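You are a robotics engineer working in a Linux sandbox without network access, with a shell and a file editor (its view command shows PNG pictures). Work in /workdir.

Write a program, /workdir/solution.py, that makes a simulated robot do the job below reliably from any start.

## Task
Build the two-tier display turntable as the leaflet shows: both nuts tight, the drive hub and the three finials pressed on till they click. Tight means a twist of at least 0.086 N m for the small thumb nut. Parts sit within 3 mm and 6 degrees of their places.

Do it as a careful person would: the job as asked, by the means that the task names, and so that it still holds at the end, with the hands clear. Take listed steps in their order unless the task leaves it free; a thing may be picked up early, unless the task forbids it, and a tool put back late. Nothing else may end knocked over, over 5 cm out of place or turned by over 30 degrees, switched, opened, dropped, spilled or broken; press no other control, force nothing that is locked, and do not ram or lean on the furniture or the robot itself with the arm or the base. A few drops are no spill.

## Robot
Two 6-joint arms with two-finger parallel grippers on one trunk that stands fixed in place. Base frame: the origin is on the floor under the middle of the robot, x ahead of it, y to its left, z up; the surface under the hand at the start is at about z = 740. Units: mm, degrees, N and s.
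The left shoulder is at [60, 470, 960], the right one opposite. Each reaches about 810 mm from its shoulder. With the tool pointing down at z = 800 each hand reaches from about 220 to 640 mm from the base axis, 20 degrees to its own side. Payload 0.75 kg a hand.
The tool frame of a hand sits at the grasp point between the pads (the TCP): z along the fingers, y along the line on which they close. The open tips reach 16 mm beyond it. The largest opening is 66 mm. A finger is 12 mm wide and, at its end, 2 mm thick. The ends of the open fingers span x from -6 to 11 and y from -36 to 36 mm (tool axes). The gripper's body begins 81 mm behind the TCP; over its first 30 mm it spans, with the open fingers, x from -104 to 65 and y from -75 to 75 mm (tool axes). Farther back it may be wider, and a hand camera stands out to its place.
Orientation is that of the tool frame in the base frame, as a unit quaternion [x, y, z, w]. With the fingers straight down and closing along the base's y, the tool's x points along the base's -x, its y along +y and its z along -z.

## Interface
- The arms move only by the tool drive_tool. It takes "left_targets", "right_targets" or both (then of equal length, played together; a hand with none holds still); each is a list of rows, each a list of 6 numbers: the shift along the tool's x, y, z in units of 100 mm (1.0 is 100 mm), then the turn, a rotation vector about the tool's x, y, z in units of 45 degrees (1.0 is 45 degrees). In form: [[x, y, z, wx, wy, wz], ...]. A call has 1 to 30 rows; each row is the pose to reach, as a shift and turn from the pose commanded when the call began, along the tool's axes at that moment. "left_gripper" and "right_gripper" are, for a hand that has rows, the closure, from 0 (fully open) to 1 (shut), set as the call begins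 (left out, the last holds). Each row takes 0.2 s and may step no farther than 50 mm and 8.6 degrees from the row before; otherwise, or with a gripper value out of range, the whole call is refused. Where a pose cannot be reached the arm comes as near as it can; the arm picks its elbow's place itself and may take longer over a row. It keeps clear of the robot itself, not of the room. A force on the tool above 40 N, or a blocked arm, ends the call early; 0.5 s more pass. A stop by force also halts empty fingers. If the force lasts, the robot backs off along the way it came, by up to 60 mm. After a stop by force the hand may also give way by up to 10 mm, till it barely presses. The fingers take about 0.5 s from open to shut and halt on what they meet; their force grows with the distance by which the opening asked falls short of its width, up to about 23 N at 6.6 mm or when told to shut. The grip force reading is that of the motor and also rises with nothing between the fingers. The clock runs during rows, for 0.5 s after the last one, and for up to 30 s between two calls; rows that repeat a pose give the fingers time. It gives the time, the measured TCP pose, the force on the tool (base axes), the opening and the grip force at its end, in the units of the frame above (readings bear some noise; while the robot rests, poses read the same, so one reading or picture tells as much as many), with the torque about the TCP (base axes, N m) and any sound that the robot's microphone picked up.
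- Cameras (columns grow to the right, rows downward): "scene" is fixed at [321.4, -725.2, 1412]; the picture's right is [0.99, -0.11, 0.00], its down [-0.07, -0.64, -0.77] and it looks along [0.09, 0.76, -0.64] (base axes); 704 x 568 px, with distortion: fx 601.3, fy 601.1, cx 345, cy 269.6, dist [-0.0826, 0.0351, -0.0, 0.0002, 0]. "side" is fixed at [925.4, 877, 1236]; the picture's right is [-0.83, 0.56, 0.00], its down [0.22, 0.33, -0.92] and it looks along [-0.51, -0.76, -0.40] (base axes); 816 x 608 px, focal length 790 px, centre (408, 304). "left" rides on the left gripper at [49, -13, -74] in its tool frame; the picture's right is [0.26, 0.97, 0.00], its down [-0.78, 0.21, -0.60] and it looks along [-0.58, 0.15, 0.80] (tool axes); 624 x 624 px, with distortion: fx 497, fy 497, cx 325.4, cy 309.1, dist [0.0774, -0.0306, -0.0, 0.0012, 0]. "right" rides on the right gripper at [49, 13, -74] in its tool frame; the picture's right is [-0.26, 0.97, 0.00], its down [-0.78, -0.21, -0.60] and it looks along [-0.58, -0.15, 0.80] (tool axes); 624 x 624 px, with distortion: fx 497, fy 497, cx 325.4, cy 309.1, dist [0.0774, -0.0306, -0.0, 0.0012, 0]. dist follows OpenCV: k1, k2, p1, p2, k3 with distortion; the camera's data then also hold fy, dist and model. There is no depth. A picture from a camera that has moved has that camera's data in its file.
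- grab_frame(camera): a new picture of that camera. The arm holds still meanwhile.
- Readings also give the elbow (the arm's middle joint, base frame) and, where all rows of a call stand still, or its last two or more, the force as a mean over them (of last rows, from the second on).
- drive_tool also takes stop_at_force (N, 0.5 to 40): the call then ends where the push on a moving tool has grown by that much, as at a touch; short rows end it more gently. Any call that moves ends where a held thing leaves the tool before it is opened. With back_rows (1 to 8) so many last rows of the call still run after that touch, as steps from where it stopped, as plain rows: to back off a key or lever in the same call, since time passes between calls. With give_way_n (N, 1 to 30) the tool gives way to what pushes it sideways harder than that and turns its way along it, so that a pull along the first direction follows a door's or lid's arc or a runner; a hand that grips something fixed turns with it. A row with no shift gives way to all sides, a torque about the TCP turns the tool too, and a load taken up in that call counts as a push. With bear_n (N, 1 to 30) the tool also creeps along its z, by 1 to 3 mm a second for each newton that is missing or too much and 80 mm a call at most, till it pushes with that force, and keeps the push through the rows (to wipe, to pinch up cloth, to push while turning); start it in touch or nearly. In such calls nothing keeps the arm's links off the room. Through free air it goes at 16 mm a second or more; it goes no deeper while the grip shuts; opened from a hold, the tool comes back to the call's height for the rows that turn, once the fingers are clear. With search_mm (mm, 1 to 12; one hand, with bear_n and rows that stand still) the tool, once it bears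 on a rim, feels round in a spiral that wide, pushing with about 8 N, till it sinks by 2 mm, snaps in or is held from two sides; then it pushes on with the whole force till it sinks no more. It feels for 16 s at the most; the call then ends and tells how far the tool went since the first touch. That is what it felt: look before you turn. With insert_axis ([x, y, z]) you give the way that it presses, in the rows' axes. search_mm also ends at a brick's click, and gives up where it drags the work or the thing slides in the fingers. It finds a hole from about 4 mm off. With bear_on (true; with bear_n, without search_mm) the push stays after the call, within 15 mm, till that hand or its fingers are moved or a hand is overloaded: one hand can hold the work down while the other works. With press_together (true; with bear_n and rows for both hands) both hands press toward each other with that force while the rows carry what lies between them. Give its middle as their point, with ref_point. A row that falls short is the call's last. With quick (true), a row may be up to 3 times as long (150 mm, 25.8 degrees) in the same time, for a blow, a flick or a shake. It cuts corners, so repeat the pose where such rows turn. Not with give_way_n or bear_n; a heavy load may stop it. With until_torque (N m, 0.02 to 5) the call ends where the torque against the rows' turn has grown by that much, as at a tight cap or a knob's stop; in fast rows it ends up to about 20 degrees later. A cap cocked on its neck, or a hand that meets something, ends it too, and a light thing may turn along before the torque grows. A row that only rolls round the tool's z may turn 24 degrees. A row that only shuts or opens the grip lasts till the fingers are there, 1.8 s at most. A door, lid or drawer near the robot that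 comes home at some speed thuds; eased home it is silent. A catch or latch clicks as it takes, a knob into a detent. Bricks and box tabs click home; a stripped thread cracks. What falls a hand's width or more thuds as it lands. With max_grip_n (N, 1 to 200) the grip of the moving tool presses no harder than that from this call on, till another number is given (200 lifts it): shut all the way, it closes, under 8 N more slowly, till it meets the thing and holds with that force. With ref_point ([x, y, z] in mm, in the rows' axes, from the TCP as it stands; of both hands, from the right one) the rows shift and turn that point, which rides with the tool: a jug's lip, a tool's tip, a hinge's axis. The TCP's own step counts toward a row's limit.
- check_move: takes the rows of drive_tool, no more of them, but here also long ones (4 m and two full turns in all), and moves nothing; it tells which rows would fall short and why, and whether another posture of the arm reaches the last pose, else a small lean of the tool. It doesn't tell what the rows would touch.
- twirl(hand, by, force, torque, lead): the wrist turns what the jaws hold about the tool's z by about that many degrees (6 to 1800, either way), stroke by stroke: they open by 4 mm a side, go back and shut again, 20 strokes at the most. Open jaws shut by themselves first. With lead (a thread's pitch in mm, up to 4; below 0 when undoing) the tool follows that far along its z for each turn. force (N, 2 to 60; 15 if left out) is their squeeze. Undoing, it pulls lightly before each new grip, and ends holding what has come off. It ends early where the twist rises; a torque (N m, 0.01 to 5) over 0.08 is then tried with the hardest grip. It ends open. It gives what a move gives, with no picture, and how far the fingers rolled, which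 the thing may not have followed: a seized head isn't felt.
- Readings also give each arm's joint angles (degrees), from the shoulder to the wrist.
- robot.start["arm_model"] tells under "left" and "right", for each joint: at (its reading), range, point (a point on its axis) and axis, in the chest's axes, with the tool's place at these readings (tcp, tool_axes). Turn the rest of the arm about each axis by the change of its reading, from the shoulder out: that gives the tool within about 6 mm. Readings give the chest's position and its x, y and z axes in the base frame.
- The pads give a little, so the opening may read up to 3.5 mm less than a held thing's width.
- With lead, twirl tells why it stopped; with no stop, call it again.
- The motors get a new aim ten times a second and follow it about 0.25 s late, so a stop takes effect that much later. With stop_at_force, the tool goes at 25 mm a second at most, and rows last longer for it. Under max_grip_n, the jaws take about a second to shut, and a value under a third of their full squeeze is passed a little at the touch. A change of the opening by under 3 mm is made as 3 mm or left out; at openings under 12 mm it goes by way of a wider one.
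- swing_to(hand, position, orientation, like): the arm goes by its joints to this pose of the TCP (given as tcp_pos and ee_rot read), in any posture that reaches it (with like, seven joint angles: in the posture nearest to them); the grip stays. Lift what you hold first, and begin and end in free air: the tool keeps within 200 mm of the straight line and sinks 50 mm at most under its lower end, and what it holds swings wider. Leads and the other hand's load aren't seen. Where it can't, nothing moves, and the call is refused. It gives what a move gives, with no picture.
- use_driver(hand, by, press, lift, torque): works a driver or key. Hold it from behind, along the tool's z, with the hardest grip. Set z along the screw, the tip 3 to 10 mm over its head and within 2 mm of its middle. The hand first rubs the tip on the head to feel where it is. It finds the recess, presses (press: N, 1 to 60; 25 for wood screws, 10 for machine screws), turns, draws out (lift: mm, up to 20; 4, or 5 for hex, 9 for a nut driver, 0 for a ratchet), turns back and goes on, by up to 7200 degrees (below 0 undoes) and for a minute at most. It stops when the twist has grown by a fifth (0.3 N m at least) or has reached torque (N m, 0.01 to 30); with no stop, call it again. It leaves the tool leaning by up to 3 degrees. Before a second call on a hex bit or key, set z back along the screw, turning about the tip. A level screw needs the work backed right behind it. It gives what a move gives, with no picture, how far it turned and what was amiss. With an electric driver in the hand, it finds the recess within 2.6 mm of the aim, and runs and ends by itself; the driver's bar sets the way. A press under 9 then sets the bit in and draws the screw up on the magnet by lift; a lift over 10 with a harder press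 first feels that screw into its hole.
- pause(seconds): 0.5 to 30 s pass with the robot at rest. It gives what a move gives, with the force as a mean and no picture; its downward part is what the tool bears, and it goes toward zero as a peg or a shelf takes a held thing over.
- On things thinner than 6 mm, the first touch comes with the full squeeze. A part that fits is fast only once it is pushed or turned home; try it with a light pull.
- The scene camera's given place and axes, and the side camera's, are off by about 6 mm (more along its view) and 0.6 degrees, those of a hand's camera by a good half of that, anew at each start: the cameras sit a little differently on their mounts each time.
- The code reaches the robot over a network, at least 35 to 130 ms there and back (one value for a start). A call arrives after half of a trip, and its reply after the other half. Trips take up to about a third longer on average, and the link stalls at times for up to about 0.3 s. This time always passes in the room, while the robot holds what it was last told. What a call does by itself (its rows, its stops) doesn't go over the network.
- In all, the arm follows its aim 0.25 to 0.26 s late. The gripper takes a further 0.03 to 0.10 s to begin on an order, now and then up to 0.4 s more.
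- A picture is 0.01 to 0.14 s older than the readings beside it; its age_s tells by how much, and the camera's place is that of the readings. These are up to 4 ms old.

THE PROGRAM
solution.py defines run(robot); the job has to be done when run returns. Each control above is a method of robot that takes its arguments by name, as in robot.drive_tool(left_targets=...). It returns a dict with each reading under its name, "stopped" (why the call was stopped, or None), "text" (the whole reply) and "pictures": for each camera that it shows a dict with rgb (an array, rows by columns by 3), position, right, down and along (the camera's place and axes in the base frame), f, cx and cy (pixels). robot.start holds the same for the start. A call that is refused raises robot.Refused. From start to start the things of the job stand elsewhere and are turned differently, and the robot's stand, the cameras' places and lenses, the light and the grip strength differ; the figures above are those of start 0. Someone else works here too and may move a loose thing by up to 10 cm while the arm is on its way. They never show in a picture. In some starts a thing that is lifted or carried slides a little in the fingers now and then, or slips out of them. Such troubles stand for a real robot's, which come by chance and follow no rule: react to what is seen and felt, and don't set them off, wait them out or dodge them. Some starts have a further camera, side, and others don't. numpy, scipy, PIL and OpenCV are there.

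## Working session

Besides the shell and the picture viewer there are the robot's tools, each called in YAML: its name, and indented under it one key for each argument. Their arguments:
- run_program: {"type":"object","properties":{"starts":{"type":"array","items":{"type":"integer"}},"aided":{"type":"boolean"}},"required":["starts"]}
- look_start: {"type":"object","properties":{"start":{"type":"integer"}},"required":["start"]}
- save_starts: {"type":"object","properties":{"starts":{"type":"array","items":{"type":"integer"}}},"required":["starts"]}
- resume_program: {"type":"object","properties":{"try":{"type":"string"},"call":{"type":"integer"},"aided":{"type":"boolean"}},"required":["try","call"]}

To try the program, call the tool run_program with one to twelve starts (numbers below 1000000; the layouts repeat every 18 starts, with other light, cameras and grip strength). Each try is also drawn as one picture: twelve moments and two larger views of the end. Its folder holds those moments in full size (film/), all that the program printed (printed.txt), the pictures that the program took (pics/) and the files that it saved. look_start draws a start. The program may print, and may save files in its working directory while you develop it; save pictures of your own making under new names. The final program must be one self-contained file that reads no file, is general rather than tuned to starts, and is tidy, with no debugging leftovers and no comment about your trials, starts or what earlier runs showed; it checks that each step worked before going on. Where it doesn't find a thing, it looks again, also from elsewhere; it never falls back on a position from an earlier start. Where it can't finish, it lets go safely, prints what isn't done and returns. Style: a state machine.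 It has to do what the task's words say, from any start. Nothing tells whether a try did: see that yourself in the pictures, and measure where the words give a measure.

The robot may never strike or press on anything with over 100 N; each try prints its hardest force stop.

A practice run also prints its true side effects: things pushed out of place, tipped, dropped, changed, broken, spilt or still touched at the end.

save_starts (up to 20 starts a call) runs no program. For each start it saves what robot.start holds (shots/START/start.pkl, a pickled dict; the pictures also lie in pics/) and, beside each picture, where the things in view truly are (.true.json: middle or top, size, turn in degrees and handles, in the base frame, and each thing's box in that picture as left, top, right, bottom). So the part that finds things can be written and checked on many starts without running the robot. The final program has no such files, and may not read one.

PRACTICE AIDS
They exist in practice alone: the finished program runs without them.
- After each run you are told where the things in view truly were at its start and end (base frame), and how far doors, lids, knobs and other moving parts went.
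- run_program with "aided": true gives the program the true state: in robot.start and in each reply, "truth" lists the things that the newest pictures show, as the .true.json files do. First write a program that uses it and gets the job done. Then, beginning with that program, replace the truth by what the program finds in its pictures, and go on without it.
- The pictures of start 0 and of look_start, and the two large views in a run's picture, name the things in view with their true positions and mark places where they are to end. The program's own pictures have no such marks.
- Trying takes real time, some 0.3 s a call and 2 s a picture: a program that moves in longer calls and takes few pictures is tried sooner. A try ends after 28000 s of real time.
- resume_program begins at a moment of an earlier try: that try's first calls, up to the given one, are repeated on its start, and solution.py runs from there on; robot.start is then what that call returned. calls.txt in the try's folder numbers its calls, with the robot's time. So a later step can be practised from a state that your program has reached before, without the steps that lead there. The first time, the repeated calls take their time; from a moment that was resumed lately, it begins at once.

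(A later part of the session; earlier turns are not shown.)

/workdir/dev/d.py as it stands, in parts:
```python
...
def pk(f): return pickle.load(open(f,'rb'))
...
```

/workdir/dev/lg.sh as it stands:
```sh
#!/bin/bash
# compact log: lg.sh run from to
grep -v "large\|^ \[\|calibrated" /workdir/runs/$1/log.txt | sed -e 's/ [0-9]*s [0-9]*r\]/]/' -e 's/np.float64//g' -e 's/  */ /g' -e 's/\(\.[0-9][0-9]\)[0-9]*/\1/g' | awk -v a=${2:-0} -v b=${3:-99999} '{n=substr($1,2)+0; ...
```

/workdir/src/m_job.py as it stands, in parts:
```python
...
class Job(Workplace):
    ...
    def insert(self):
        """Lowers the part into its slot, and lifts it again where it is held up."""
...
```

run_program:
  starts: [37,38,47,48,49,50,51,52]

```text
start 37: the program ran to its end; ended at 1602 s after 1146 calls; force stops 0; side effects: none; picture: runs/043_start37/film.png
truly, at the start (base frame, mm): green gear motor middle [310.0, 14.0, 767.0], turned 179.0 degrees; roller bracket middle [357.0, 77.0, 766.0], turned 162.0 degrees; orange roller middle [365.0, -65.0, 762.0], turned 6.0 degrees; roller bracket middle [295.0, 329.0, 766.0], turned -164.0 degrees; orange roller middle [365.0, -123.0, 762.0], turned 6.0 degrees; roller bracket middle [296.0, 425.0, 766.0], turned -82.0 degrees; orange roller middle [365.0, -181.0, 762.0], turned 6.0 degrees; roller bracket middle [344.0, 252.0, 766.0], turned -143.0 degrees; orange roller middle [365.0, -239.0, 762.0], turned 6.0 degrees; black platter middle [517.0, 432.0, 767.0], turned -13.0 degrees; pillar middle [505.0, -60.0, 788.0], turned -90.0 degrees; pillar middle [505.0, -110.0, 788.0], turned -90.0 degrees; pillar middle [505.0, -160.0, 788.0], turned -90.0 degrees; white upper tier middle [595.0,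 -220.0, 771.0], turned -90.0 degrees; small thumb nut middle [436.0, -326.0, 755.0], turned -45.0 degrees; small thumb nut middle [543.0, -317.0, 755.0], turned -23.0 degrees
truly, at the end (base frame, mm): green gear motor middle [490.0, 66.0, 779.0], turned -90.0 degrees; roller bracket middle [538.0, 43.0, 778.0], turned 135.0 degrees; orange roller middle [442.0, 138.0, 791.0], turned 47.0 degrees; roller bracket middle [442.0, 139.0, 778.0], turned 136.0 degrees; orange roller middle [539.0, 42.0, 791.0], turned -143.0 degrees; roller bracket middle [441.0, 43.0, 778.0], turned -135.0 degrees; orange roller middle [538.0, 139.0, 791.0], turned -45.0 degrees; roller bracket middle [539.0, 139.0, 778.0], turned -135.0 degrees; orange roller middle [442.0, 43.0, 791.0], turned 135.0 degrees; black platter middle [491.0, 91.0, 813.0], turned -119.0 degrees; pillar middle [490.0, 143.0, 848.0], turned -61.0 degrees; pillar middle [447.0, 64.0, 848.0], turned -88.0 degrees; pillar middle [537.0, 67.0, 848.0], turned -165.0 degrees; white upper tier middle [492.0, 91.0, 883.0], turned 2.0 degrees; small thumb nut middle [519.0, 77.0, 787.0], turned 159.0 degrees; small thumb nut middle [461.0, 77.0, 787.0], turned 88.0 degrees
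Done: all parts are in place, both nuts withstood 0.092 N m, and 4 presses clicked.

start 38: the program ran to its end; ended at 1647 s after 1226 calls; force stops 0; side effects: none; picture: runs/043_start38/film.png
truly, at the start (base frame, mm): green gear motor middle [540.0, -36.0, 767.0], turned -90.0 degrees; roller bracket middle [242.0, 32.0, 766.0], turned 30.0 degrees; orange roller middle [315.0, -15.0, 762.0], turned 174.0 degrees; roller bracket middle [340.0, 509.0, 766.0], turned -2.0 degrees; orange roller middle [315.0, -73.0, 762.0], turned 174.0 degrees; roller bracket middle [271.0, 388.0, 766.0], turned -174.0 degrees; orange roller middle [315.0, -131.0, 762.0], turned 174.0 degrees; roller bracket middle [307.0, 288.0, 766.0], turned 88.0 degrees; orange roller middle [315.0, -189.0, 762.0], turned 174.0 degrees; black platter middle [534.0, 397.0, 771.0], turned 158.0 degrees; pillar middle [455.0, -10.0, 788.0], turned -90.0 degrees; pillar middle [455.0, -60.0, 788.0], turned -90.0 degrees; pillar middle [455.0, -110.0, 788.0], turned -90.0 degrees; white upper tier middle [545.0, -170.0, 771.0], turned -90.0 degrees; small thumb nut middle [376.0, 11.0, 755.0], turned 146.0 degrees; small thumb nut middle [391.0, -22.0, 755.0], turned 8.0 degrees
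truly, at the end (base frame, mm): green gear motor middle [440.0, 116.0, 779.0], turned -90.0 degrees; roller bracket middle [391.0, 189.0, 778.0], turned -45.0 degrees; orange roller middle [488.0, 188.0, 791.0], turned -40.0 degrees; roller bracket middle [488.0, 93.0, 778.0], turned -45.0 degrees; orange roller middle [489.0, 92.0, 791.0], turned -141.0 degrees; roller bracket middle [488.0, 188.0, 778.0], turned -135.0 degrees; orange roller middle [391.0, 189.0, 791.0], turned -137.0 degrees; roller bracket middle [391.0, 93.0, 778.0], turned 45.0 degrees; orange roller middle [392.0, 93.0, 791.0], turned -45.0 degrees; black platter middle [439.0, 140.0, 813.0], turned 121.0 degrees; pillar middle [438.0, 192.0, 848.0], turned -70.0 degrees; pillar middle [484.0, 115.0, 848.0], turned -75.0 degrees; pillar middle [394.0, 113.0, 848.0], turned -89.0 degrees; white upper tier middle [438.0, 140.0, 883.0], turned 1.0 degrees; small thumb nut middle [469.0, 126.0, 787.0], turned 143.0 degrees; small thumb nut middle [411.0, 127.0, 787.0], turned 9.0 degrees
Done: all parts are in place, both nuts withstood 0.092 N m, and 4 presses clicked.

start 47: the program ran to its end; ended at 1525 s after 1154 calls; force stops 0; side effects: none; picture: runs/043_start47/film.png
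truly, at the start (base frame, mm): green gear motor middle [443.0, -176.0, 767.0], turned 128.0 degrees; roller bracket middle [495.0, 315.0, 766.0], turned -16.0 degrees; orange roller middle [365.0, 35.0, 762.0], turned 92.0 degrees; roller bracket middle [298.0, 567.0, 766.0], turned -35.0 degrees; orange roller middle [365.0, -23.0, 762.0], turned 92.0 degrees; roller bracket middle [368.0, 293.0, 766.0], turned -16.0 degrees; orange roller middle [365.0, -81.0, 762.0], turned 92.0 degrees; roller bracket middle [421.0, 345.0, 766.0], turned -161.0 degrees; orange roller middle [365.0, -139.0, 762.0], turned 92.0 degrees; black platter middle [519.0, 541.0, 767.0], turned 151.0 degrees; pillar middle [505.0, 40.0, 788.0], turned -90.0 degrees; pillar middle [505.0, -10.0, 788.0], turned -90.0 degrees; pillar middle [505.0, -60.0, 788.0], turned -90.0 degrees; white upper tier middle [595.0, -120.0, 771.0], turned -90.0 degrees; small thumb nut middle [289.0, -130.0, 755.0], turned -171.0 degrees; small thumb nut middle [447.0, 14.0, 755.0], turned -96.0 degrees
truly, at the end (base frame, mm): green gear motor middle [490.0, 165.0, 779.0], turned -90.0 degrees; roller bracket middle [539.0, 237.0, 778.0], turned 45.0 degrees; orange roller middle [539.0, 238.0, 791.0], turned -46.0 degrees; roller bracket middle [442.0, 142.0, 778.0], turned -135.0 degrees; orange roller middle [442.0, 142.0, 791.0], turned -46.0 degrees; roller bracket middle [538.0, 142.0, 778.0], turned -45.0 degrees; orange roller middle [539.0, 141.0, 791.0], turned 46.0 degrees; roller bracket middle [443.0, 238.0, 778.0], turned 135.0 degrees; orange roller middle [443.0, 238.0, 791.0], turned 45.0 degrees; black platter middle [490.0, 189.0, 813.0], turned 119.0 degrees; pillar middle [445.0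, 164.0, 848.0], turned -73.0 degrees; pillar middle [491.0, 241.0, 848.0], turned -72.0 degrees; pillar middle [535.0, 163.0, 848.0], turned -89.0 degrees; white upper tier middle [491.0, 189.0, 883.0], turned 0.0 degrees; small thumb nut middle [461.0, 176.0, 787.0], turned -141.0 degrees; small thumb nut middle [519.0, 176.0, 787.0], turned -154.0 degrees
Done: all parts are in place, both nuts withstood 0.092 N m, and 4 presses clicked.

start 48: the program ran to its end; ended at 1654 s after 1205 calls; force stops 2, the hardest at 40 N; side effects: none; picture: runs/043_start48/film.png
truly, at the start (base frame, mm): green gear motor middle [530.0, -253.0, 764.0], turned 9.0 degrees; roller bracket middle [361.0, 131.0, 766.0], turned -31.0 degrees; orange roller middle [365.0, 35.0, 762.0], turned 170.0 degrees; roller bracket middle [385.0, 360.0, 766.0], turned 101.0 degrees; orange roller middle [365.0, -23.0, 762.0], turned 170.0 degrees; roller bracket middle [324.0, 421.0, 766.0], turned 123.0 degrees; orange roller middle [365.0, -81.0, 762.0], turned 170.0 degrees; roller bracket middle [516.0, 329.0, 766.0], turned -91.0 degrees; orange roller middle [365.0, -139.0, 762.0], turned 170.0 degrees; black platter middle [527.0, 544.0, 766.0], turned -19.0 degrees; pillar middle [505.0, 40.0, 788.0], turned -90.0 degrees; pillar middle [505.0, -10.0, 788.0], turned -90.0 degrees; pillar middle [505.0, -60.0, 788.0], turned -90.0 degrees; white upper tier middle [595.0, -120.0, 771.0], turned -90.0 degrees; small thumb nut middle [579.0, 41.0, 755.0], turned -40.0 degrees; small thumb nut middle [659.0, 168.0, 755.0], turned -170.0 degrees
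truly, at the end (base frame, mm): green gear motor middle [489.0, 165.0, 779.0], turned -90.0 degrees; roller bracket middle [538.0, 143.0, 778.0], turned -45.0 degrees; orange roller middle [539.0, 239.0, 791.0], turned 135.0 degrees; roller bracket middle [538.0, 239.0, 778.0], turned 45.0 degrees; orange roller middle [538.0, 142.0, 791.0], turned -135.0 degrees; roller bracket middle [442.0, 239.0, 778.0], turned 135.0 degrees; orange roller middle [441.0, 143.0, 791.0], turned 135.0 degrees; roller bracket middle [441.0, 143.0, 778.0], turned -135.0 degrees; orange roller middle [442.0, 239.0, 791.0], turned 45.0 degrees; black platter middle [489.0, 189.0, 813.0], turned -121.0 degrees; pillar middle [443.0, 164.0, 848.0], turned -89.0 degrees; pillar middle [490.0, 241.0, 848.0], turned -78.0 degrees; pillar middle [534.0, 162.0, 848.0], turned -90.0 degrees; white upper tier middle [489.0, 190.0, 883.0], turned -1.0 degrees; small thumb nut middle [518.0, 177.0, 787.0], turned -114.0 degrees; small thumb nut middle [461.0, 177.0, 787.0], turned -124.0 degrees
Done: all parts are in place, both nuts withstood 0.092 N m, and 3 presses clicked.

start 49: the program ran to its end; ended at 1594 s after 1230 calls; force stops 0; side effects: none; picture: runs/043_start49/film.png
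truly, at the start (base frame, mm): green gear motor middle [612.0, 81.0, 767.0], turned -90.0 degrees; roller bracket middle [377.0, 301.0, 766.0], turned -170.0 degrees; orange roller middle [415.0, 85.0, 762.0], turned 175.0 degrees; roller bracket middle [648.0, 400.0, 766.0], turned -172.0 degrees; orange roller middle [415.0, 27.0, 762.0], turned 175.0 degrees; roller bracket middle [377.0, 237.0, 766.0], turned -121.0 degrees; orange roller middle [415.0, -31.0, 762.0], turned 175.0 degrees; roller bracket middle [369.0, 379.0, 766.0], turned -21.0 degrees; orange roller middle [415.0, -89.0, 762.0], turned 175.0 degrees; black platter middle [573.0, 604.0, 766.0], turned 127.0 degrees; pillar middle [555.0, 90.0, 788.0], turned -90.0 degrees; pillar middle [555.0, 40.0, 788.0], turned -90.0 degrees; pillar middle [555.0, -10.0, 788.0], turned -90.0 degrees; white upper tier middle [645.0, -70.0, 771.0], turned -90.0 degrees; small thumb nut middle [699.0, 301.0, 755.0], turned 156.0 degrees; small thumb nut middle [558.0, -187.0, 755.0], turned 54.0 degrees
truly, at the end (base frame, mm): green gear motor middle [539.0, 215.0, 779.0], turned -90.0 degrees; roller bracket middle [491.0, 192.0, 778.0], turned -135.0 degrees; orange roller middle [588.0, 288.0, 791.0], turned 134.0 degrees; roller bracket middle [587.0, 192.0, 778.0], turned 135.0 degrees; orange roller middle [492.0, 288.0, 791.0], turned -135.0 degrees; roller bracket middle [588.0, 288.0, 778.0], turned -135.0 degrees; orange roller middle [588.0, 192.0, 791.0], turned -135.0 degrees; roller bracket middle [492.0, 289.0, 778.0], turned -45.0 degrees; orange roller middle [491.0, 192.0, 791.0], turned 135.0 degrees; black platter middle [541.0, 240.0, 813.0], turned 121.0 degrees; pillar middle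 [496.0, 213.0, 848.0], turned 50.0 degrees; pillar middle [540.0, 292.0, 848.0], turned -57.0 degrees; pillar middle [586.0, 215.0, 848.0], turned -88.0 degrees; white upper tier middle [541.0, 240.0, 883.0], turned 2.0 degrees; small thumb nut middle [510.0, 226.0, 787.0], turned -124.0 degrees; small thumb nut middle [568.0, 226.0, 787.0], turned 113.0 degrees
Done: all parts are in place, both nuts withstood 0.092 N m, and 4 presses clicked.

start 50: the program ran to its end; ended at 1487 s after 1081 calls; force stops 0; side effects: none; picture: runs/043_start50/film.png
truly, at the start (base frame, mm): green gear motor middle [650.0, 128.0, 767.0], turned 127.0 degrees; roller bracket middle [439.0, 139.0, 766.0], turned -97.0 degrees; orange roller middle [365.0, 135.0, 762.0], turned 166.0 degrees; roller bracket middle [660.0, 382.0, 766.0], turned 75.0 degrees; orange roller middle [365.0, 77.0, 762.0], turned 166.0 degrees; roller bracket middle [311.0, 672.0, 766.0], turned 171.0 degrees; orange roller middle [365.0, 19.0, 762.0], turned 166.0 degrees; roller bracket middle [313.0, 582.0, 766.0], turned -64.0 degrees; orange roller middle [365.0, -39.0, 762.0], turned 166.0 degrees; black platter middle [550.0, 535.0, 771.0], turned -94.0 degrees; pillar middle [505.0, 140.0, 788.0], turned -90.0 degrees; pillar middle [505.0, 90.0, 788.0], turned -90.0 degrees; pillar middle [505.0, 40.0, 788.0], turned -90.0 degrees; white upper tier middle [595.0, -20.0, 771.0], turned -90.0 degrees; small thumb nut middle [292.0, 153.0, 755.0], turned 102.0 degrees; small thumb nut middle [331.0, 116.0, 755.0], turned 176.0 degrees
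truly, at the end (base frame, mm): green gear motor middle [490.0, 265.0, 779.0], turned -90.0 degrees; roller bracket middle [442.0, 243.0, 778.0], turned -135.0 degrees; orange roller middle [442.0, 338.0, 791.0], turned -137.0 degrees; roller bracket middle [539.0, 338.0, 778.0], turned 45.0 degrees; orange roller middle [538.0, 242.0, 791.0], turned -136.0 degrees; roller bracket middle [538.0, 242.0, 778.0], turned 135.0 degrees; orange roller middle [539.0, 338.0, 791.0], turned -45.0 degrees; roller bracket middle [442.0, 338.0, 778.0], turned -45.0 degrees; orange roller middle [443.0, 243.0, 791.0], turned -45.0 degrees; black platter middle [491.0, 290.0, 813.0], turned -121.0 degrees; pillar middle [535.0, 263.0, 848.0], turned -86.0 degrees; pillar middle [445.0, 265.0, 848.0], turned -74.0 degrees; pillar middle [491.0, 342.0, 848.0], turned -63.0 degrees; white upper tier middle [490.0, 290.0, 883.0], turned -1.0 degrees; small thumb nut middle [461.0, 277.0, 787.0], turned 98.0 degrees; small thumb nut middle [519.0, 277.0, 787.0], turned 177.0 degrees
Done: all parts are in place, both nuts withstood 0.092 N m, and 4 presses clicked.

start 51: the program ran to its end; ended at 1646 s after 1217 calls; force stops 0; side effects: none; picture: runs/043_start51/film.png
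truly, at the start (base frame, mm): green gear motor middle [648.0, 285.0, 767.0], turned 76.0 degrees; roller bracket middle [620.0, 201.0, 766.0], turned 159.0 degrees; orange roller middle [365.0, 35.0, 762.0], turned 177.0 degrees; roller bracket middle [477.0, 570.0, 766.0], turned -96.0 degrees; orange roller middle [365.0, -23.0, 762.0], turned 177.0 degrees; roller bracket middle [353.0, 254.0, 766.0], turned 11.0 degrees; orange roller middle [365.0, -81.0, 762.0], turned 177.0 degrees; roller bracket middle [288.0, 488.0, 766.0], turned -96.0 degrees; orange roller middle [365.0, -139.0, 762.0], turned 177.0 degrees; black platter middle [530.0, 435.0, 771.0], turned -90.0 degrees; pillar middle [505.0, 40.0, 788.0], turned -90.0 degrees; pillar middle [505.0, -10.0, 788.0], turned -90.0 degrees; pillar middle [505.0, -60.0, 788.0], turned -90.0 degrees; white upper tier middle [595.0, -120.0, 771.0], turned -90.0 degrees; small thumb nut middle [641.0, 151.0, 755.0], turned -70.0 degrees; small thumb nut middle [376.0, -177.0, 755.0], turned 77.0 degrees
truly, at the end (base frame, mm): green gear motor middle [490.0, 165.0, 779.0], turned -90.0 degrees; roller bracket middle [538.0, 142.0, 778.0], turned 135.0 degrees; orange roller middle [539.0, 239.0, 791.0], turned 135.0 degrees; roller bracket middle [442.0, 143.0, 778.0], turned -135.0 degrees; orange roller middle [442.0, 142.0, 791.0], turned 135.0 degrees; roller bracket middle [442.0, 239.0, 778.0], turned -45.0 degrees; orange roller middle [538.0, 141.0, 791.0], turned 80.0 degrees; roller bracket middle [538.0, 239.0, 778.0], turned -135.0 degrees; orange roller middle [442.0, 239.0, 791.0], turned 45.0 degrees; black platter middle [491.0, 190.0, 813.0], turned -121.0 degrees; pillar middle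 [446.0, 165.0, 848.0], turned -77.0 degrees; pillar middle [492.0, 242.0, 848.0], turned -75.0 degrees; pillar middle [536.0, 164.0, 848.0], turned -77.0 degrees; white upper tier middle [491.0, 190.0, 883.0], turned -1.0 degrees; red drive hub middle [490.0, 190.0, 795.0], turned 0.0 degrees; finial middle [446.0, 165.0, 888.0], turned -141.0 degrees
Done: all parts are in place, both nuts withstood 0.092 N m, and 4 presses clicked.

start 52: the program ran to its end; ended at 1689 s after 1207 calls; force stops 0; side effects: none; picture: runs/043_start52/film.png
truly, at the start (base frame, mm): green gear motor middle [523.0, -259.0, 762.0], turned -82.0 degrees; roller bracket middle [344.0, 513.0, 766.0], turned 169.0 degrees; orange roller middle [365.0, 35.0, 762.0], turned 175.0 degrees; roller bracket middle [429.0, 335.0, 766.0], turned -178.0 degrees; orange roller middle [365.0, -23.0, 762.0], turned 175.0 degrees; roller bracket middle [473.0, 318.0, 766.0], turned 49.0 degrees; orange roller middle [365.0, -81.0, 762.0], turned 175.0 degrees; roller bracket middle [320.0, 334.0, 766.0], turned 101.0 degrees; orange roller middle [365.0, -139.0, 762.0], turned 175.0 degrees; black platter middle [528.0, 524.0, 767.0], turned -111.0 degrees; pillar middle [505.0, 40.0, 788.0], turned -90.0 degrees; pillar middle [505.0, -10.0, 788.0], turned -90.0 degrees; pillar middle [505.0, -60.0, 788.0], turned -90.0 degrees; white upper tier middle [595.0, -120.0, 771.0], turned -90.0 degrees; small thumb nut middle [328.0, 233.0, 755.0], turned -22.0 degrees; small thumb nut middle [475.0, 57.0, 755.0], turned -83.0 degrees
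truly, at the end (base frame, mm): green gear motor middle [489.0, 165.0, 779.0], turned -90.0 degrees; roller bracket middle [537.0, 142.0, 778.0], turned 135.0 degrees; orange roller middle [537.0, 237.0, 791.0], turned -45.0 degrees; roller bracket middle [442.0, 238.0, 778.0], turned 135.0 degrees; orange roller middle [440.0, 141.0, 791.0], turned 135.0 degrees; roller bracket middle [441.0, 142.0, 778.0], turned 45.0 degrees; orange roller middle [538.0, 141.0, 791.0], turned -135.0 degrees; roller bracket middle [537.0, 238.0, 778.0], turned 45.0 degrees; orange roller middle [441.0, 238.0, 791.0], turned 45.0 degrees; black platter middle [490.0, 190.0, 813.0], turned -120.0 degrees; pillar middle [445.0, 164.0, 848.0], turned -41.0 degrees; pillar middle [490.0, 241.0, 848.0], turned -72.0 degrees; pillar middle [535.0, 163.0, 848.0], turned -57.0 degrees; white upper tier middle [490.0, 189.0, 883.0], turned -1.0 degrees; small thumb nut middle [518.0, 176.0, 787.0], turned -2.0 degrees; small thumb nut middle [460.0, 176.0, 787.0], turned -87.0 degrees
Done: all parts are in place, both nuts withstood 0.092 N m, and 4 presses clicked.
```

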